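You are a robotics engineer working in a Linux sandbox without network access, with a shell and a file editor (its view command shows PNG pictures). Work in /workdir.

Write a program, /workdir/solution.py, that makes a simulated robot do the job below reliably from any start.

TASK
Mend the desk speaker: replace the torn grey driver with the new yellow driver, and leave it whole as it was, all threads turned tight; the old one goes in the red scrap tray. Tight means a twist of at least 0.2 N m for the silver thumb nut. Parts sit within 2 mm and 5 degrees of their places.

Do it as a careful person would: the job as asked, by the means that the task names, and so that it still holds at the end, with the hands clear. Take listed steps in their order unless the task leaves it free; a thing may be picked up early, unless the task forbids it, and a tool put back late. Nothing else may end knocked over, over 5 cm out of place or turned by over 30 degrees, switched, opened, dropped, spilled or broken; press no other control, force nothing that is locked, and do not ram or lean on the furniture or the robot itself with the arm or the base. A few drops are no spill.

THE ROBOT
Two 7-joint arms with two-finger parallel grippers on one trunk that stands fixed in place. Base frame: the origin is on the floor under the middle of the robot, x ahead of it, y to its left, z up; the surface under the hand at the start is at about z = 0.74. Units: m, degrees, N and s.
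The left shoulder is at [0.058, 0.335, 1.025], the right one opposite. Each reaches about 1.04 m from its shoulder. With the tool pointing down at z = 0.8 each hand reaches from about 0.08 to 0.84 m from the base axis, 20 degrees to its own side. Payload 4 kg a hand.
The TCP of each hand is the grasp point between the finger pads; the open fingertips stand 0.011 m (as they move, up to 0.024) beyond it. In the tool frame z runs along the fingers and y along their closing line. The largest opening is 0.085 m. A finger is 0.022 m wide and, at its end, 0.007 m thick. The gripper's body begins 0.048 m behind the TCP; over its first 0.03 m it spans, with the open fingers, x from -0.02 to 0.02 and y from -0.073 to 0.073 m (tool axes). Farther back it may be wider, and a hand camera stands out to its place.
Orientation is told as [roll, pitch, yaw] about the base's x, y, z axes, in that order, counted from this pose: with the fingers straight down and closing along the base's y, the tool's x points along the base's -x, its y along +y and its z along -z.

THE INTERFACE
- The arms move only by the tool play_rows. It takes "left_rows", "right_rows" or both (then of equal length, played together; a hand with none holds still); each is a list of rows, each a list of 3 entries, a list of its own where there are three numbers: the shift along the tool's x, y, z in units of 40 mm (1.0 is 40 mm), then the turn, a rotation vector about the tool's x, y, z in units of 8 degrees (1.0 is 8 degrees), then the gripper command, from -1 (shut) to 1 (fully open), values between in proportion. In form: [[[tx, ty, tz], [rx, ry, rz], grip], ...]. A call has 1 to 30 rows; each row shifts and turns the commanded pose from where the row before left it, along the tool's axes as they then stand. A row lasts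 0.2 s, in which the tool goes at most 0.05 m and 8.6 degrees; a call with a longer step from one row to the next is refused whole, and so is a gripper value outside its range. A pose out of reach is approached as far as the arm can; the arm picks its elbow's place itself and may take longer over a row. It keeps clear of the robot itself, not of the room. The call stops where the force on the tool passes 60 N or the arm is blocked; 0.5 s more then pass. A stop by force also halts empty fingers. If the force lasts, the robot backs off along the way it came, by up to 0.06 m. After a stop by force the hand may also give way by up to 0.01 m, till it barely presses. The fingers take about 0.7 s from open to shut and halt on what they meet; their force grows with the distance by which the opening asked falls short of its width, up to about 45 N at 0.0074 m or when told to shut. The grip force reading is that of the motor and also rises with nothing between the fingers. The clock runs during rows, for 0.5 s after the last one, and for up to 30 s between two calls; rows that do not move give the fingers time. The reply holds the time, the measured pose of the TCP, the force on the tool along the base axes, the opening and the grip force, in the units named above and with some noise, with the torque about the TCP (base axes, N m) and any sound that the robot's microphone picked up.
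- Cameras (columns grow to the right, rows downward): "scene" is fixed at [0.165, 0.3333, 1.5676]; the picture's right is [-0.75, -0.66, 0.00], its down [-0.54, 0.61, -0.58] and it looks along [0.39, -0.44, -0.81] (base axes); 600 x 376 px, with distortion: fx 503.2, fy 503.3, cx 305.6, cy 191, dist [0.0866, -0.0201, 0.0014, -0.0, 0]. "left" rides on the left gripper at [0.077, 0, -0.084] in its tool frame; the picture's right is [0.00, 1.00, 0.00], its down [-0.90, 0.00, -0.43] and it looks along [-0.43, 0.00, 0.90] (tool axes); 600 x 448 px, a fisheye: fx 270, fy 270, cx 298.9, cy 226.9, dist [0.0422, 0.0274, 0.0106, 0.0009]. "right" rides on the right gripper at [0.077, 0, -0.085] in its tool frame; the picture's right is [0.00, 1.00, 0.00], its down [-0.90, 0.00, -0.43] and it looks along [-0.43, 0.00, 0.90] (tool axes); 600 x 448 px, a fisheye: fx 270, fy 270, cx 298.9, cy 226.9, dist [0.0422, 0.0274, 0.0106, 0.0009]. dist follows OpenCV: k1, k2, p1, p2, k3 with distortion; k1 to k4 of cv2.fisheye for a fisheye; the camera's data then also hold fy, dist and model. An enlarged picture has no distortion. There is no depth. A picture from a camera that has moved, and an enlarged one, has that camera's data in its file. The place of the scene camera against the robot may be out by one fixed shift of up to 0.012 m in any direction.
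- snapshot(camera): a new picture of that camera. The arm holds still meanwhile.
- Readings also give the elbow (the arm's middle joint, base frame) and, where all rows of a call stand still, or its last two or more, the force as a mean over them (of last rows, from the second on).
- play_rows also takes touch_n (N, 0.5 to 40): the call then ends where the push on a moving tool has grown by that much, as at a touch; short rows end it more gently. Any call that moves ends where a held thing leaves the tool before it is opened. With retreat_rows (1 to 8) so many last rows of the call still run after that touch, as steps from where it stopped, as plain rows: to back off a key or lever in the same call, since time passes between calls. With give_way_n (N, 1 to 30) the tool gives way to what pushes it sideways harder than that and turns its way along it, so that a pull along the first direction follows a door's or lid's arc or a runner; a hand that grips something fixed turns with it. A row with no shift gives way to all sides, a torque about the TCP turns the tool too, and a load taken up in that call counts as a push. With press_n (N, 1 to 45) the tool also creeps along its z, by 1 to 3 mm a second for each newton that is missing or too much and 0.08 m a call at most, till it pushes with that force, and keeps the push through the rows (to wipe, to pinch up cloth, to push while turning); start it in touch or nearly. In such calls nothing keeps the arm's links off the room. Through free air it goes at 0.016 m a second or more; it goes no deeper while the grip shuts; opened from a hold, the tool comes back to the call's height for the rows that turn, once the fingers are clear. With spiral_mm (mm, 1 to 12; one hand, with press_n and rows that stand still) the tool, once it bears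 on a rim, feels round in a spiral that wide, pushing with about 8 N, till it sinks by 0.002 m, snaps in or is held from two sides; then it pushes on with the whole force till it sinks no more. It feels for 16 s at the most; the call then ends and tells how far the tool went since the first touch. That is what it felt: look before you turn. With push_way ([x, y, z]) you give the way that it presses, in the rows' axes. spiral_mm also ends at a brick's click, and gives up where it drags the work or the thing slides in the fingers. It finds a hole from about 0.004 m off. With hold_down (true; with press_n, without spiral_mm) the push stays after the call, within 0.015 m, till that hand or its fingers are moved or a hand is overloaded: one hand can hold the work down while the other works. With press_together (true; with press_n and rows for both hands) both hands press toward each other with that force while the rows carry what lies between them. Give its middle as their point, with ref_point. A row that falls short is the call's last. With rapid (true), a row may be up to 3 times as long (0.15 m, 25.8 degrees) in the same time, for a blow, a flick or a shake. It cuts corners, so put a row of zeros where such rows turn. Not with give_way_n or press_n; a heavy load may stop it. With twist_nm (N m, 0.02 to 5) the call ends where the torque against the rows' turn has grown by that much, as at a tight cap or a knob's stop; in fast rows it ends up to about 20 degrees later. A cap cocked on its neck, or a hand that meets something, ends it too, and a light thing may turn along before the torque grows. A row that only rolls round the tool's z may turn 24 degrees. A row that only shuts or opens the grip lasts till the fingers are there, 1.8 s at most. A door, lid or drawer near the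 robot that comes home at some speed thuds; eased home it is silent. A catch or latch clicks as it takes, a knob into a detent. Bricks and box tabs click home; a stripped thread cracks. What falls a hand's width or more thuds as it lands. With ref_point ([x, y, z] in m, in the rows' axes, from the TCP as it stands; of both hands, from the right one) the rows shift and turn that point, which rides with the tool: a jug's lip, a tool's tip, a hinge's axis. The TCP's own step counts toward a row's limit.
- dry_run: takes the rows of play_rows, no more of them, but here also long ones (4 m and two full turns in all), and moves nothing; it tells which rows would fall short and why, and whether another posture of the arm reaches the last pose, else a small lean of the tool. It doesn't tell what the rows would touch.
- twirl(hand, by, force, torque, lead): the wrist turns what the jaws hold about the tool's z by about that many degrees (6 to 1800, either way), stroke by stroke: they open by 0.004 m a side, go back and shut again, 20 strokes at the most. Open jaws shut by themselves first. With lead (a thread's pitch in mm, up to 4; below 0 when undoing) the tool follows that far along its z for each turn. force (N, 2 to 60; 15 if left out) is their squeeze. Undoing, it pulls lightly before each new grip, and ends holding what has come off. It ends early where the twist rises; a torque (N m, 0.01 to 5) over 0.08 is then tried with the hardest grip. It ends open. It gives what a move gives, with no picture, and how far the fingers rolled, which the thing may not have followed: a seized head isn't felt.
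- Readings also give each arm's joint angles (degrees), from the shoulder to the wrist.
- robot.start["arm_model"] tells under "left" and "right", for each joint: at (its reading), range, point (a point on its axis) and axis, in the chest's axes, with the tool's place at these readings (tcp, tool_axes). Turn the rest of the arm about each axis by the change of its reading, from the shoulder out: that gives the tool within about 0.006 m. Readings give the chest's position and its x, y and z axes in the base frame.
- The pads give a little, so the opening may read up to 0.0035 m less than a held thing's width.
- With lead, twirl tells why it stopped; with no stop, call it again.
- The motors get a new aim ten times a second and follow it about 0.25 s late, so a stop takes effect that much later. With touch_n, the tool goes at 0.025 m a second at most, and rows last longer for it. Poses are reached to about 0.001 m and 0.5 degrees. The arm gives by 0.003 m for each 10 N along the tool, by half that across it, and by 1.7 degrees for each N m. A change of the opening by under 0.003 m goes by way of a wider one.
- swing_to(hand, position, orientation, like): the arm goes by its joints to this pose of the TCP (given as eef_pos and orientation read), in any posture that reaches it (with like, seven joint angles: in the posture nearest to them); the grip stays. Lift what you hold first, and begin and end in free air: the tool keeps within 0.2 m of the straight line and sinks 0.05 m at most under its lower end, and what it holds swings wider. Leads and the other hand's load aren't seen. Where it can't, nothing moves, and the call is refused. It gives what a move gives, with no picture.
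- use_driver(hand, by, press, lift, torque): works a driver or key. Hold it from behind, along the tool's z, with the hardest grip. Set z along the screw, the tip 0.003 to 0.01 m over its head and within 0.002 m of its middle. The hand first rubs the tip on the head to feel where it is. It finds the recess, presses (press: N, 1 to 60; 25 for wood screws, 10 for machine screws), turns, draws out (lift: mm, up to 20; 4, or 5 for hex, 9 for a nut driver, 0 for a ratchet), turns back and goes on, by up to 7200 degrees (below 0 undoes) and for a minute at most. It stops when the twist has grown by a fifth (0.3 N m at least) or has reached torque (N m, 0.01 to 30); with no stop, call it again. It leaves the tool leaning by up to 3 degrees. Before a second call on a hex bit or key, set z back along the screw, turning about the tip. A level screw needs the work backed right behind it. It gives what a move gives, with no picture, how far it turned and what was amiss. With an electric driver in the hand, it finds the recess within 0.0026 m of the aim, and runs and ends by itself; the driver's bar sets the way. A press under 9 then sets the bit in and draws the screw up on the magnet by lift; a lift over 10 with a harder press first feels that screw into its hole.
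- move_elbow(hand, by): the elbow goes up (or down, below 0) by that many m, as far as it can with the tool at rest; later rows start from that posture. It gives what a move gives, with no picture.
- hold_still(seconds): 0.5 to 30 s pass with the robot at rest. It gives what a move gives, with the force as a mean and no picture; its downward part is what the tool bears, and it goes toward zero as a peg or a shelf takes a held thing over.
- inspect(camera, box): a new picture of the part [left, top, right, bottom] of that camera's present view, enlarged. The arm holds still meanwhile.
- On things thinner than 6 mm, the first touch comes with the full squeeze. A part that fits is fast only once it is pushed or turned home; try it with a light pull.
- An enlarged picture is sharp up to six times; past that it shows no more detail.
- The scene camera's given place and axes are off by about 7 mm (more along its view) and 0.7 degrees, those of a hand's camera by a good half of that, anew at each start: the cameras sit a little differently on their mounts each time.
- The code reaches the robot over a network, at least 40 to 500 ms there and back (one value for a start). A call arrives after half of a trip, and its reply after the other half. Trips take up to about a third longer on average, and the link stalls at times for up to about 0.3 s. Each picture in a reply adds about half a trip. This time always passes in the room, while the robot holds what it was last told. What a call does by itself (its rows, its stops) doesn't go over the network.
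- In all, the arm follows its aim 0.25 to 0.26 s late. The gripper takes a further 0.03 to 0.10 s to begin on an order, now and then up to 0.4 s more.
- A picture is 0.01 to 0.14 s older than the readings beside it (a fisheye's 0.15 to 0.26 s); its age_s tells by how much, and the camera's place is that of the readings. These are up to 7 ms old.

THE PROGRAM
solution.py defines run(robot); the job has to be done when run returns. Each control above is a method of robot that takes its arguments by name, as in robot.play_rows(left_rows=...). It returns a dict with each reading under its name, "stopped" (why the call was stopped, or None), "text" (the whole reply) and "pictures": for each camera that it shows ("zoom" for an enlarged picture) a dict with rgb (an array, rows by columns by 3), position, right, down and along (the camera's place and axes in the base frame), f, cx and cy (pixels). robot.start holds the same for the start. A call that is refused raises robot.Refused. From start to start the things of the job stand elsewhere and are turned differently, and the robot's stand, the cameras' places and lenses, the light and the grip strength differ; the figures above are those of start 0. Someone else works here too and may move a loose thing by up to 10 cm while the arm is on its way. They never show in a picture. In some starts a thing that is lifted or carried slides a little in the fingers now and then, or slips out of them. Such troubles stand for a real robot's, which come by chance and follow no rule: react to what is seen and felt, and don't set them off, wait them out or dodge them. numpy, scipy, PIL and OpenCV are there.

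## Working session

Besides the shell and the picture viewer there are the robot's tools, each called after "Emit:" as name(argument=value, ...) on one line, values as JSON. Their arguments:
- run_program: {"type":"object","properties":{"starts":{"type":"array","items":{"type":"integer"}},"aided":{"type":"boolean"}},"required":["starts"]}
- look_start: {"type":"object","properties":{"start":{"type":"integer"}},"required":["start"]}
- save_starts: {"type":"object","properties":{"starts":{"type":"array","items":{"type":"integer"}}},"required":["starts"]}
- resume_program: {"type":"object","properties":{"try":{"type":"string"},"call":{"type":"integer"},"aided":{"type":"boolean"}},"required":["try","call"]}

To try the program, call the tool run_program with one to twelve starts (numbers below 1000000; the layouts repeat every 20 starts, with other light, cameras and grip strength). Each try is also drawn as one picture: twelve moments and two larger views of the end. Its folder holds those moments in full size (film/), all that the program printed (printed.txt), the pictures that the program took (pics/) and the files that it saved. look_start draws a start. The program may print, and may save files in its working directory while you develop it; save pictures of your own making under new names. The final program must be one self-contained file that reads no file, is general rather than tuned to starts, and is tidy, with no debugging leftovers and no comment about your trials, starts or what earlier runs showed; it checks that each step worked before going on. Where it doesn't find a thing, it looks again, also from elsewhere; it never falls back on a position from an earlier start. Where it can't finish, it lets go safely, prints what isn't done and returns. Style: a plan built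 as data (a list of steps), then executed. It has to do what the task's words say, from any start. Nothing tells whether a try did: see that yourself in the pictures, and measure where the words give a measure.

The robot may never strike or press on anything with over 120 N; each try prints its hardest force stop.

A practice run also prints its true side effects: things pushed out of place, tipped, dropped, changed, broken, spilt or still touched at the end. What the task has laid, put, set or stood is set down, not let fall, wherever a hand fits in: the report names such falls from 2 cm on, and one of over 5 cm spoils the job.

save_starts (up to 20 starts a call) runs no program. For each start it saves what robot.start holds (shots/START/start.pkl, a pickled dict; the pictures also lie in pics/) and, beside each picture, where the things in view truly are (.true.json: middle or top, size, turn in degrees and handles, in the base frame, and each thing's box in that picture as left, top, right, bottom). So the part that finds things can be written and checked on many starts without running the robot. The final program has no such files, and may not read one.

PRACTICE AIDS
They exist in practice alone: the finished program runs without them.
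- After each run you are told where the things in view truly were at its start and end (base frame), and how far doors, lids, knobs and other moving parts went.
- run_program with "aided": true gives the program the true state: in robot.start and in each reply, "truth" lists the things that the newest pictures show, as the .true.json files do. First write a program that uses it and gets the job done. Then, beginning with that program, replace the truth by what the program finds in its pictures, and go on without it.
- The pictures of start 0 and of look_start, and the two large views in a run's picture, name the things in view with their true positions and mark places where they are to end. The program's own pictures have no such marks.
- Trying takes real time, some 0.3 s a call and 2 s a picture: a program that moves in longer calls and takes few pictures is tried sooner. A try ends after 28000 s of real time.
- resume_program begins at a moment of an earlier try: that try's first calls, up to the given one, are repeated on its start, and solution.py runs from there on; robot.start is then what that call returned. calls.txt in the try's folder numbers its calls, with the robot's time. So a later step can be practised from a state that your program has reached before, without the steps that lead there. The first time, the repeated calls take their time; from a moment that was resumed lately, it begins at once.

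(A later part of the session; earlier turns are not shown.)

```bash
cd /workdir && cat src/e_job.py; cat dev/hook.py
```

```text
# ---------------------------------------------------------------- the job

HOLE, STUD_A, STUD_B = -0.024, 0.023, -0.071  # places along the cabinet
STUD_TOP = TABLE + 0.112
CRUISE = STUD_TOP + 0.02   # what is lowest on the hand travels at this height
LOOKOUT = TABLE + 0.3
WIDE, CLOSE = (130, 30, 470, 370), (150, 80, 450, 380)
PITCH = 0.001 / 360        # rise of a nut for each degree
THREAD = 0.0061            # rise at which a nut leaves its thread
STROKE = (-350, -130)      # yaws, counted from the bearing, between which a nut is turned
LIGHT, AJAR = 0.0228, 0.034
TIGHT = 0.3


@dataclass(eq=False)
class Part:
    name: str
    kind: Kind
    along: float            # its place along the cabinet
    seat: float             # height of its underside there
    fitted: bool = True     # whether it is on the cabinet
    pose: np.ndarray = None  # where it was last known to lie otherwise
    laid: bool = False      # whether it has been put down there on purpose
    raised: float = 0.0     # how far a nut stands above its seat

    @property
    def width(self):
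        return self.kind.size[1]

    @property
    def drop(self):
        """How far its underside hangs below the TCP."""
        return self.kind.grip + fingertip(self.width)


def make_parts():
    return {part.name: part for part in (
        Part("clamp plate", PLATE, HOLE, TABLE + 0.078),
        Part("grille", GRILLE, HOLE, TABLE + 0.082),
        Part("inner nut", NUT, STUD_A, TABLE + 0.1),
        Part("outer nut", NUT, STUD_B, TABLE + 0.1),
        Part("inner washer", WASHER, STUD_A, TABLE + 0.091),
        Part("outer washer", WASHER, STUD_B, TABLE + 0.091),
        Part("old driver", OLD_DRIVER, HOLE, TABLE + 0.042),
        Part("new driver", NEW_DRIVER, HOLE, TABLE + 0.042, fitted=False))}


class Job:
    def __init__(self, robot):
        self.robot = robot
        self.hand = Hand(robot, "right", robot.start)
        self.parts, self.bench = make_parts(), Bench()
        self.mount = np.zeros(6)
        self.cabinet = self.tray = None
        self.held = self.grasp = None

    # ---- what is where

    def seat(self, part):
        return np.array([*(self.cabinet[:2] + part.along * heading(self.cabinet[5])), part.seat + part.raised,
                         0, 0, self.cabinet[5]])

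    def lying(self, but=None):
        return [part for part in self.parts.values() if part.pose is not None and part not in (but, self.held)]

    def boxes(self, but=None):
        """Poses and sizes of the known things on the bench."""
        stack = self.seat(self.parts["grille"])
        return [(self.cabinet, CABINET.size), (stack, (0.125, 0.06, 0.115)), (self.tray, TRAY.size),
                *((part.pose, np.add(part.kind.size, (0.03, 0.03, 0)) if part.kind is NEW_DRIVER else part.kind.size)
                  for part in self.lying(but))]

    def crosswise(self, wish):
        """A yaw at which the fingers close across the cabinet, as close to a wish as the wrist allows."""
        middle = bearing(self.cabinet) - 245
        yaw = nearest(self.cabinet[5], wish, 180)
        return yaw if abs(yaw - middle) < 100 else nearest(self.cabinet[5], middle, 180)

    def yaw_at(self, pose, part, wish):
        """The yaw at which the hand has the most room for a part at a pose."""
        if part.kind.symmetry:
            return nearest(pose[5], np.clip(pose[5], bearing(pose) - 255, bearing(pose) - 250), 180)
        yaws = bearing(pose) + np.arange(FREE_YAWS[0], FREE_YAWS[1] + 1, 5)
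        return self.bench.best_yaw(self.boxes(part), part.kind, pose, yaws, wish)

    # ---- looking

    def held_pose(self):
        return np.array([*(self.hand.position + self.hand.tool @ self.grasp), 0, 0, self.hand.yaw])

    def look(self, box=None):
        """A picture without what the hand holds."""
        view = self.hand.view(box)
        if self.held:
            view.hide(np.add(self.held.kind.size, (0.008, 0.008, 0)), self.held_pose(), self.mount)
        return view

    def map_bench(self, view):
        view.hide((0.2, 0.11, 0.1), self.cabinet, self.mount)
        self.bench.update(view, self.mount)

    def spot(self, view, kind, around, reach, floor=TABLE, but=None):
        """The pose of a thing of this kind near a place, or None. Parts laid aside don't count, but for one."""
        for pose, score in search(view, self.mount, kind, around, reach, floor):
            twin = any(part.kind is kind and part.laid and apart(part.pose, pose) < 0.01 for part in self.lying(but))
            if score > (0.45 if kind is CABINET else 0.62) and not twin:
                pose, _, share = fit([view], kind.outline, pose, (0.005, 0.005, 0, 0, 0, 4 * bool(kind.symmetry)), self.mount)
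                if share > (0.3 if kind is TRAY else 0.5):
                    return pose
        return None

    def find(self, kinds, around, earlier=()):
        """Look down from one vantage after another until these kinds of thing are all seen."""
        found, views = {}, []
        for x, y, yaw in ((0.47, 0, -185), (0.5, -0.15, -330), (0.47, 0.15, -260), (0.38, 0, -330)):
            xy = np.array([x, np.clip(around[1] + y, -0.42, 0.12)])
            self.travel(xy, LOOKOUT, bearing(xy) + yaw)
            views.append(self.look())
            for kind in kinds:
                for view in (views[-1], *earlier):
                    if found.get(kind) is None:
                        found[kind] = self.spot(view, kind, xy, 0.42)
            if all(pose is not None for pose in found.values()):
                return [found[kind] for kind in kinds], views
        raise Trouble(f"the {' and the '.join(kind.name for kind in kinds if found[kind] is None)} can't be found")

    def sight_cabinet(self, view):
        """Bring the cabinet's pose up to date from a close view."""
        for spread, reaches in ((0.003, (0.003, 0.0015, 0.001)), (0.01, (0.012, 0.008, 0.004, 0.002, 0.001))):
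            pose, _, share = fit([view], CABINET.outline, self.cabinet, (spread, spread, 0, 0, 0, 500 * spread),
                                 self.mount, reaches=reaches)
            if share > 0.65:
                self.cabinet = pose
                return
        raise Trouble("the cabinet isn't where it was")

    # ---- moving

    def travel(self, xy, z, yaw):
        """Go up, over the work and down to a pose, and come to rest there."""
        hand, rows = self.hand, []
        cruise = CRUISE + (self.held.drop if self.held else 0.024)
        if hand.aim[2] < cruise - 0.002:
            rows += hand.line(z=cruise, lean=lean_for(hand.aim, cruise), step=0.035)
        if abs(yaw - hand.yaw) > 45 + 160 * apart(xy, hand.aim):
            rows += hand.roll(yaw)
        rows += hand.line(xy, max(z, cruise), yaw, lean_for(xy, max(z, cruise)))
        if z < cruise:
            rows += hand.line(z=z, lean=lean_for(xy, z), step=0.022)
        hand.move(rows + hand.wait(3))

    def holds(self, part):
        return part.width - 0.004 < self.hand.gap < part.width + 0.002

    def above_seat(self, part, yaw):
        self.travel(self.seat(part), CRUISE + 0.024, yaw)
        view = self.look(CLOSE)
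        self.sight_cabinet(view)
        return view

    def above_lying(self, part, wish):
        """Bring the open hand over a part on the bench, following it if it has been moved."""
        for _ in range(5):
            guess = part.pose
            self.travel(guess, guess[2] + part.kind.size[2] + 0.028 + fingertip(part.width), self.yaw_at(guess, part, wish))
            seen = self.spot(self.look(CLOSE), part.kind, guess, 0.04, guess[2], part)
            if seen is None:
                part.laid = False
                (part.pose,), views = self.find([part.kind], guess)
                self.map_bench(views[-1])
                continue
            part.pose = np.array([*seen[:5], nearest(seen[5], self.hand.yaw, 180)])
            if apart(seen, guess) < 0.015 and not (part.kind.symmetry and abs(part.pose[5] - self.hand.yaw) > 10):
                return
        raise Trouble(f"the {part.name} isn't where it was seen")

    def lower_over(self, part, pose, yaw):
        """Let the open fingers down round a part, feeling for anything in the way."""
        hand = self.hand
        hand.move(hand.line(pose, pose[2] + part.kind.size[2] + 0.006 + fingertip(part.width), yaw, step=0.02), trust=0.5)
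        if hand.play(hand.line(pose, pose[2] + part.drop, step=0.005), touch_n=6):
            raise Trouble(f"the fingers met something over the {part.name}")

    def fetch(self, part):
        """Take a part from wherever it is, and lift it clear."""
        hand = self.hand
        hand.opening = part.width + SLACK
        if part.fitted:
            self.above_seat(part, self.crosswise(hand.yaw))
            pose, yaw = self.seat(part), self.crosswise(hand.yaw)
        else:
            self.above_lying(part, self.crosswise(hand.yaw))
            pose, yaw = part.pose, part.pose[5] if part.kind.symmetry else hand.yaw
        self.lower_over(part, pose, yaw)
        self.lift(part, pose)

    def lift(self, part, pose):
        hand = self.hand
        hand.move(hand.wait(1, 0), trust=0)
        if not self.holds(part):
            raise Trouble(f"the fingers haven't closed on the {part.name}")
        self.held, self.grasp = part, (pose[:3] - hand.position) @ hand.tool * (1, 0, 1)
        if part.fitted and not self.pull(pose[2] + part.drop, STUD_TOP + 0.003 + part.drop, 9) and self.holds(part):
            self.held = None
            raise Trouble(f"the {part.name} sticks")
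        part.fitted, part.laid, part.raised, part.pose = False, False, 0.0, pose
        self.check_held()

    def pull(self, low, high, limit):
        """Draw what is gripped upward. Tells whether it comes freely; if not, the hand goes back."""
        hand = self.hand
        stop = hand.play(hand.line(z=high, step=min((high - low) / 2, 0.005)) + hand.wait(3), touch_n=limit)
        if stop or hand.read("ft_force")[2] < -4:
            hand.play(hand.line(z=low, step=0.003), touch_n=20)
            return False
        return True

    def check_held(self):
        if not self.holds(self.held):
            raise Trouble(f"the {self.held.name} has left the fingers")

    def set_down(self, pose):
        """Set the held part down by touch and let go of it."""
        hand, part = self.hand, self.held
        self.check_held()
        touched = hand.play(hand.line(z=pose[2] + part.drop - 0.006, step=0.003), touch_n=3)
        self.check_held()
        if not touched:
            raise Trouble(f"the {part.name} finds nothing to stand on")
        part.pose, part.laid = np.array([*self.held_pose()[:2], pose[2], 0, 0, hand.yaw]), True
        self.let_go()

    def let_go(self):
        hand, self.held = self.hand, None
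        hand.move(hand.wait(1, hand.gap + SLACK) + hand.line(z=hand.aim[2] + 0.02, step=0.02))

    def lay_aside(self):
        """Lay the held part on free mat, leaving room for those still to come off."""
        part = self.held
        queue = [other for other in self.parts.values()
                 if other is part or other.fitted and other.kind in (PLATE, GRILLE)]
        plot = self.bench.plots(self.boxes(), [other.kind for other in queue], self.seat(part), self.hand.yaw)[queue.index(part)]
        if plot is None:
            raise Trouble(f"there is no room for the {part.name}")
        self.travel(plot, TABLE + part.drop + 0.012, plot[5])
        self.set_down(plot)

    def insert(self, part, yaw):
        """Bring the held part over its seat by sight, and down onto it by touch."""
        hand, rest = self.hand, part.seat + (THREAD if part.kind is NUT else 0)
        for _ in range(3):
            self.travel(self.seat(part), STUD_TOP + 0.01 + part.drop, yaw)
            self.check_held()
            view = hand.view(CLOSE)
            seen, _, share = fit([view], part.kind.outline, self.held_pose(),
                                 (0.003, 0.003, 0, 0, 0, 3 * bool(part.kind.symmetry)), self.mount, reaches=(0.003, 0.0015, 0.001))
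            seen = seen if share > 0.5 else self.held_pose()
            view.hide(np.add(part.kind.size, (0.006, 0.006, 0)), seen, self.mount)
            self.sight_cabinet(view)
            xy = self.seat(part)[:2] + hand.position[:2] - seen[:2]
            turn = nearest(self.cabinet[5] - seen[5], 0, 180) if part.kind.symmetry else 0
            mouth = TABLE + 0.075 if part.kind is NEW_DRIVER else STUD_TOP + 0.003
            hand.move(hand.line(xy, yaw=hand.yaw + turn) + hand.line(z=mouth + part.drop, step=0.01) + hand.wait(), trust=0.8)
            hand.play(hand.line(xy, rest + part.drop - 0.004, step=0.004), touch_n=5)
            self.check_held()
            if self.held_pose()[2] > rest + 0.003:
                hand.play(hand.wait(), trust=1.0, press_n=6, spiral_mm=3)
                self.check_held()
            if abs(self.held_pose()[2] - rest) < 0.0025 and apart(hand.position, xy) < 0.0035:
                part.fitted, part.pose, part.raised = True, None, rest - part.seat
                return
            hand.play(hand.line(z=mouth + part.drop, step=0.005), touch_n=9)
        raise Trouble(f"the {part.name} doesn't go into its place")

    # ---- turning nuts

    def reach_nut(self, nut, end):
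        """Bring the open fingers round a nut on its stud, unless they are there."""
        hand = self.hand
        if apart(hand.aim, self.seat(nut)) > 0.004 or hand.aim[2] > STUD_TOP + nut.drop:
            hand.opening = nut.width + SLACK
            self.above_seat(nut, bearing(self.seat(nut)) + STROKE[end])
            self.lower_over(nut, self.seat(nut), hand.yaw)

    def stroke(self, nut, by, opening, step=23.5, **options):
        """Turn a nut by some degrees, below 0 down its thread, with a fresh grip if the wrist needs one."""
        hand, seat = self.hand, self.seat(nut)
        low, high = bearing(seat) + np.array(STROKE)
        start, rows = np.clip(hand.yaw, low - min(by, 0), high - max(by, 0)), []
        if abs(start - hand.yaw) > 5:
            rows = hand.wait(1, AJAR) + hand.line(seat, seat[2] + nut.drop) + hand.roll(start) + hand.wait()
        if hand.opening != opening:
            hand.move(rows + hand.wait(1, opening), trust=0.15)
        if not self.holds(nut):
            raise Trouble(f"the fingers haven't closed on the {nut.name}")
        start = hand.yaw
        stop = hand.play(hand.roll(start + by, 0 if "press_n" in options else by * PITCH, step),
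                         trust=1.0 if "press_n" in options else 0.15, **options)
        nut.raised = float(np.clip(nut.raised + (hand.yaw - start) * PITCH, 0, THREAD))
        return stop

    def comes_off(self):
        """A light pull: whether the gripped nut follows it."""
        return self.pull(self.hand.aim[2], self.hand.aim[2] + 0.004, 4)

    def run_to_washer(self, nut):
        """Turn a nut down until the twist rises."""
        for _ in range(16):
            if self.stroke(nut, -np.ptp(STROKE), LIGHT, twist_nm=0.08) and nut.raised < 0.002:
                nut.raised = 0.0
                return
        raise Trouble(f"the {nut.name} doesn't come to bear")

    def twist(self):
        return self.hand.read("wrist_torque")[2]

    # ---- the steps

    def stow_left_hand(self):
        left = Hand(self.robot, "left", self.hand.reply)
        left.move(left.line((0.33, 0.42), 1.08))

    def survey(self):
        """Find the cabinet, the tray and the new driver, and map the free mat."""
        starts = [View(self.robot.start["pictures"][hand.side], hand.position, hand.tool, hand.gap)
                  for hand in (Hand(self.robot, side, self.robot.start) for side in ("left", "right"))]
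        around = self.spot(starts[1], CABINET, self.hand.position, 0.45)
        (self.cabinet, self.tray, self.parts["new driver"].pose), views = self.find(
            [CABINET, TRAY, NEW_DRIVER], self.hand.position if around is None else around, starts)
        for view in starts + views:
            self.map_bench(view)

    def calibrate(self):
        """Learn how the camera sits on the hand, from views of the cabinet from several sides."""
        views = []
        for along, z, yaw in ((0, 0.27, -185), (STUD_B, 0.16, -160), (0, 0.22, -250), (STUD_A, 0.156, STROKE[0])):
            xy = self.cabinet[:2] + along * heading(self.cabinet[5])
            self.travel(xy, TABLE + z, bearing(xy) + yaw)
            views.append(self.look(WIDE))
        pose, mount, share = fit(views, CABINET.outline, self.cabinet, (0.01, 0.01, 0, 0, 0, 3), np.zeros(6),
                                 (0.004, 0.004, 0.006, 0.5, 0.5, 0.5), (0.012, 0.008, 0.005, 0.003, 0.002, 0.001, 0.001))
        if share < 0.75:
            raise Trouble("the views of the cabinet don't agree")
        self.cabinet, self.mount = pose, mount

    def unscrew(self, nut):
        if nut.fitted:
            self.reach_nut(nut, 0)
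            self.map_bench(self.look())
            for count in range(18):
                self.stroke(nut, np.ptp(STROKE), LIGHT if count else 0)
                if nut.raised > THREAD - 0.0003 and self.comes_off():
                    break
            else:
                raise Trouble(f"the {nut.name} doesn't come off")
            self.lift(nut, np.array([*self.seat(nut)[:2], self.hand.position[2] - nut.drop, 0, 0, 0]))
            self.lay_aside()
        self.remove(nut)

    def remove(self, part):
        if not part.laid:
            self.fetch(part)
            self.map_bench(self.look())
            self.lay_aside()

    def scrap(self, part):
        if not part.laid or apart(part.pose, self.tray) > 0.03:
            self.fetch(part)
            self.put_in_tray(part)
        self.travel(part.pose, CRUISE + 0.024, self.hand.yaw)
        view = self.look()
        tray, seen = self.spot(view, TRAY, part.pose, 0.05), self.spot(view, part.kind, part.pose, 0.05, TABLE + 0.004, part)
        if tray is None or seen is None or apart(seen, tray) > 0.04:
            part.laid = False
            raise Trouble(f"the {part.name} isn't seen in the tray")

    def put_in_tray(self, part):
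        for _ in range(3):
            goal = self.tray + (0, 0, 0.004, 0, 0, 0)
            boxes = [box for box in self.boxes() if box[0] is not self.tray]
            yaws = bearing(goal) + np.arange(FREE_YAWS[0], FREE_YAWS[1] + 1, 5)
            yaw = self.bench.best_yaw([*boxes, (self.tray, (0.12, 0.12, 0))], part.kind, goal, yaws, self.hand.yaw)
            self.travel(goal, CRUISE + part.drop, yaw)
            self.check_held()
            seen = self.spot(self.look(), TRAY, goal, 0.15)
            self.tray = self.find([TRAY], goal)[0][0] if seen is None else seen
            if apart(self.tray, goal) < 0.025:
                break
        else:
            raise Trouble("the tray isn't where it was seen")
        z = goal[2] + part.drop + 0.016
        outward = part.drop * np.sin(np.radians(lean_for(self.tray, z))) * heading(bearing(self.tray))
        self.hand.move(self.hand.line(self.tray[:2] - outward) + self.hand.line(z=z, lean=lean_for(self.tray, z), step=0.022))
        self.set_down(goal)

    def install(self, part):
        if not part.fitted:
            self.fetch(part)
            self.insert(part, self.crosswise(self.hand.yaw))
            self.let_go()
        self.check_seated(part)

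    def check_seated(self, part):
        view = self.above_seat(part, self.hand.yaw)
        seat = self.seat(part)
        seen, _, share = fit([view], part.kind.outline, seat, (0.003, 0.003, 0, 0, 0, 2 * bool(part.kind.symmetry)),
                             self.mount, reaches=(0.003, 0.0015, 0.001))
        if share < 0.3 or apart(seen, seat) > 0.003:
            print(f"The {part.name} doesn't look seated.")

    def start_nut(self, nut):
        """Set a nut on its stud and turn it until the thread holds it."""
        if nut.fitted:
            self.reach_nut(nut, 1)
        else:
            self.fetch(nut)
            self.insert(nut, bearing(self.seat(nut)) + STROKE[1])
            self.held = None
        for count in range(6):
            self.stroke(nut, -np.ptp(STROKE), LIGHT, press_n=3)
            if count:
                if not self.comes_off():
                    return
                nut.raised = THREAD
                self.hand.play(self.hand.line(z=nut.seat + THREAD + nut.drop - 0.002, step=0.002), touch_n=3)
        raise Trouble(f"the thread doesn't take the {nut.name}")

    def run_down(self, nut):
        """Turn a nut down to just short of its washer."""
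        self.reach_nut(nut, 1)
        while nut.raised > 0.001:
            if self.stroke(nut, -np.ptp(STROKE), LIGHT, twist_nm=0.08) and nut.raised < 0.002:
                break
        self.hand.move(self.hand.wait(1, AJAR))

    def level(self, nut, back):
        """Run a nut down till it bears, then ease it, since the plate rocks on the driver."""
        self.reach_nut(nut, 1)
        self.run_to_washer(nut)
        self.stroke(nut, back, 0)
        self.hand.move(self.hand.wait(1, AJAR))

    def tighten(self, nut):
        self.reach_nut(nut, 1)
        for _ in range(3):
            if nut.raised > 0:
                self.run_to_washer(nut)
            self.stroke(nut, -60, 0, step=2, twist_nm=0.18)
            twists = [0.0]
            while len(twists) < 14 and self.hand.yaw > bearing(self.seat(nut)) + STROKE[0] - 25:
                self.hand.move(self.hand.roll(self.hand.yaw - (3 if twists[-1] < TIGHT else 0.5)) + self.hand.wait(), trust=0)
                twists.append(self.twist())
                if min(twists[-2:]) > TIGHT - 0.03:
                    self.hand.move(self.hand.wait(1, AJAR))
                    return
            nut.raised = 0.0 if twists[-1] > 0.1 else PITCH
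        raise Trouble(f"the {nut.name} doesn't get tight")

    def withdraw(self):
        self.hand.opening = max(self.hand.opening, self.hand.gap + 0.004)
        self.travel(self.hand.aim, LOOKOUT, self.hand.yaw)

    # ---- when a step fails

    def recover(self):
        """Get back to an empty hand and a fresh picture of the bench."""
        hand = self.hand
        hand.follow(1.0)
        if self.held and not self.holds(self.held):
            self.held.pose = np.array([*hand.position[:2], TABLE, 0, 0, hand.yaw])
            self.held = None
        if not self.held:
            hand.play(hand.wait(1, min(hand.gap + SLACK, 0.085)))
        if self.cabinet is not None:
            (self.cabinet, self.tray), views = self.find([CABINET, TRAY], self.cabinet)
            self.map_bench(views[-1])
        if self.held:
            self.lay_aside()

    def give_up(self):
        """Put down what is held and take the hand away, as far as that can be done."""
        for action in (self.recover, self.withdraw):
            try:
                action()
            except (Trouble, self.robot.Refused) as trouble:
                print(f"While stopping: {trouble}")


ATTEMPTS = 4
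PLAN = [
    (Job.stow_left_hand, None),
    (Job.survey, None),
    (Job.calibrate, None),
    (Job.unscrew, "inner nut"),
    (Job.unscrew, "outer nut"),
    (Job.remove, "inner washer"),
    (Job.remove, "outer washer"),
    (Job.remove, "grille"),
    (Job.remove, "clamp plate"),
    (Job.scrap, "old driver"),
    (Job.install, "new driver"),
    (Job.install, "clamp plate"),
    (Job.install, "grille"),
    (Job.install, "inner washer"),
    (Job.install, "outer washer"),
    (Job.start_nut, "inner nut"),
    (Job.run_down, "inner nut"),
    (Job.start_nut, "outer nut"),
    (Job.level, "outer nut", 220),
    (Job.level, "inner nut", 45),
    (Job.tighten, "outer nut"),
    (Job.tighten, "inner nut"),
    (Job.tighten, "outer nut"),
    (Job.check_seated, "outer nut"),
    (Job.check_seated, "inner nut"),
    (Job.withdraw, None),
]


def describe(action, name, *_):
    return f"{action.__name__.replace('_', ' ')} {name or ''}".strip()


def perform(job, action, name, *details):
    """Do one step, with a fresh look before each further attempt. Tells whether it worked."""
    for attempt in range(ATTEMPTS):
        try:
            if attempt:
                job.recover()
            action(job, *([job.parts[name]] if name else []), *details)
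            return True
        except (Trouble, job.robot.Refused) as trouble:
            print(f"{describe(action, name)}: {trouble}")
    return False


def run(robot):
    job = Job(robot)
    for index, step in enumerate(PLAN):
        if not perform(job, *step):
            job.give_up()
            print("Not done: " + "; ".join(describe(*left) for left in PLAN[index:]))
            return
    print("The speaker is mended.")


# ---- development hook
import pickle, sys, time as _time
np.set_printoptions(precision=4, suppress=True, linewidth=190)
_N=[0]; _TRUTH=[[]]; _LOG=open('log.txt','w'); _T0=_time.time(); _print=print; _SIM=[0]
def log(*a): _print(*a,file=_LOG,flush=True)
def print(*a): _print('%.0f'%_SIM[0],*a); log('##',*a)
class Spy:
    def __init__(s,r): s._r=r; s.start=r.start; s.Refused=r.Refused; _TRUTH[0]=r.start.get('truth',[])
    def __getattr__(s,k):
        f=getattr(s._r,k)
        def g(**kw):
            _N[0]+=1; r=f(**kw); _SIM[0]=r.get('time',_SIM[0])
            if r.get('truth'): _TRUTH[0]=r['truth']
            return r
        return g
def _who(skip=('move','look','_view2','_play2','_fit2','view','play','_search2')):
    f=sys._getframe(1)
    while f.f_code.co_name in skip: f=f.f_back
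    return f.f_code.co_name
_play=Hand.play
def _play2(s,rows,trust=0.3,tag=None,**o):
    aim,axes=s.aim.copy(),s.axes.copy(); out=_play(s,rows,trust,**o); l=s.reply
    log('%3d %-10s %6.1f'%(_N[0],(tag or _who())[:10],l['time']),s.position,'y%.0f'%s.yaw,'e',np.round((s.position-aim)*1e3,1),np.round(Rotation.from_matrix(s.tool@axes.T).as_rotvec(degrees=True),1),'F',s.read('ft_force'),'T',s.read('wrist_torque')[2],'g',s.gap,s.read('grasp_force'),'j7',s.read('joint angles')[6],'el',s.read('elbow')[1],'STOP '+out.split(':',1)[-1][:60] if out else '',l.get('sound') or '')
    tail=l['text'][l['text'].find('chest axes'):].split('\n')[1:]
    tail=[t for t in tail if t.strip() and not t.startswith('stopped') and 'picture' not in t]
    if tail: log('      >',' | '.join(tail)[:300])
    return out
Hand.play=_play2
_view=Hand.view
def _view2(s,box=None,tag=None):
    v=_view(s,box); tag='%03d_%s'%(_N[0],tag or _who()); v.name=tag; v.truth=_TRUTH[0]; j=_JOB[0]
    pickle.dump(dict(pic=v.data,truth=_TRUTH[0],last={k:x for k,x in s.reply.items() if k!='pictures'},mount=j and j.mount,cabinet=j and j.cabinet,held=j and j.held and (j.held.name,j.held_pose()),step=_STEP[0]),open('z_%s.pkl'%tag,'wb'))
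    log('      view',tag,'lens',np.round((np.array(v.data['position'])-v.position)*1e3,1))
    return v
Hand.view=_view2
_JOB=[None]; _STEP=['']
_NAMES={'cabinet':'cabinet','scrap tray':'red scrap','new driver':'yellow driver','old driver':'grey driver','clamp plate':'clamp','grille':'grille','washer':'rubber washer','thumb nut':'silver thumb'}
def true_of(name,near=None):
    c=[t for t in _TRUTH[0] if name in t['name'] and 'centre' in t]
    if near is not None: c.sort(key=lambda t:np.linalg.norm(np.array(t['centre'][:2])-near[:2]))
    return c[0] if c else None
_fit=fit
def _fit2(views,outline,pose,*a,**k):
    p,m,s=_fit(views,outline,pose,*a,**k)
    kind=[x for x in (CABINET,TRAY,NEW_DRIVER,OLD_DRIVER,PLATE,GRILLE,WASHER,NUT) if x.outline is outline]; kind=kind[0].name if kind else '?'
    t=true_of(_NAMES.get(kind,'?'),p)
    log('      fit',getattr(views[-1],'name',''),kind,p,'moved',np.round((p-pose)[:3]*1e3,1),'share %.2f'%s,*(('err',np.round((p[:2]-t['centre'][:2])*1e3,1),'z',t['foot_top_z'][0],'yaw',t['yaw'],'tilt',t['tilt']) if t else ()),*(('mount',m) if len(views)>2 else ()))
    return p,m,s
fit=_fit2
_search=search
def _search2(view,mount,kind,*a,**k):
    f=_search(view,mount,kind,*a,**k); log('      search',kind.name,[(np.round(p[:2],3).tolist(),round(float(s),2)) for p,s in f]); return f
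search=_search2
if 'Job' in globals():
    _init=Job.__init__
    def _init2(s,robot): _init(s,Spy(robot)); _JOB[0]=s
    Job.__init__=_init2
    _perform=perform
    def perform(job,*step):
        _STEP[0]=describe(*step); log('==',_STEP[0],'sim %.0f real %.0f'%(_SIM[0],_time.time()-_T0)); ok=_perform(job,*step)
        pickle.dump({k:v for k,v in dict(mount=job.mount,cabinet=job.cabinet,tray=job.tray,parts={n:(p.fitted,p.pose,p.laid,p.raised) for n,p in job.parts.items()},bench=(job.bench.mat,job.bench.bare,job.bench.ever_bare),call=_N[0]).items()},open('s_%03d.pkl'%_N[0],'wb'))
        return ok
```

```bash
cd /workdir && ls runs | tail -20; ls dev; for s in 9 13; do echo == $s; cat runs/022_start$s/printed.txt | head -20; done; grep -n "^==" runs/022_start9/log.txt
```

```text
020_start11
020_start12
020_start2
020_start3
020_start4
020_start5
020_start6
020_start9
021_start0
021_start1
021_start3
021_start7
022_start0
022_start1
022_start13
022_start14
022_start3
022_start5
022_start7
022_start9
base.py
ed.py
exp007.py
exp010.py
exp012.py
exp014.py
exp016.py
fit0.py
fit1.py
fit2.py
hook.py
lib.py
mech.py
mont.py
pk.py
survey_run.py
swivel.py
t_bench.py
t_bias.py
t_col.py
t_col2.py
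t_dims.py
t_dims2.py
t_fit.py
t_hand.py
t_inhand.py
t_joint.py
t_lens.py
t_near.py
t_search.py
t_search2.py
t_show.py
t_sight.py
t_stats.py
t_wall.py
t_z.py
topdown.py
== 9
800 The speaker is mended.
== 13
327 remove clamp plate: stopped in row 13 (right hand): the held thing left the tool; the commanded pose is now the measured one
829 The speaker is mended.
1:== stow left hand sim 0 real 0
3:== survey sim 4 real 3
14:== calibrate sim 10 real 13
24:== unscrew inner nut sim 22 real 35
61:== unscrew outer nut sim 137 real 312
98:== remove inner washer sim 249 real 522
110:== remove outer washer sim 266 real 541
122:== remove grille sim 284 real 560
134:== remove clamp plate sim 302 real 582
146:== scrap old driver sim 321 real 602
167:== install new driver sim 344 real 629
186:== install clamp plate sim 365 real 654
205:== install grille sim 385 real 676
224:== install inner washer sim 406 real 700
243:== install outer washer sim 424 real 717
262:== start nut inner nut sim 442 real 738
283:== run down inner nut sim 489 real 817
299:== start nut outer nut sim 551 real 922
327:== level outer nut sim 622 real 1057
345:== level inner nut sim 689 real 1178
358:== tighten outer nut sim 709 real 1213
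382:== tighten inner nut sim 745 real 1288
409:== tighten outer nut sim 781 real 1361
420:== check seated outer nut sim 793 real 1384
425:== check seated inner nut sim 795 real 1388
430:== withdraw sim 797 real 1391
```

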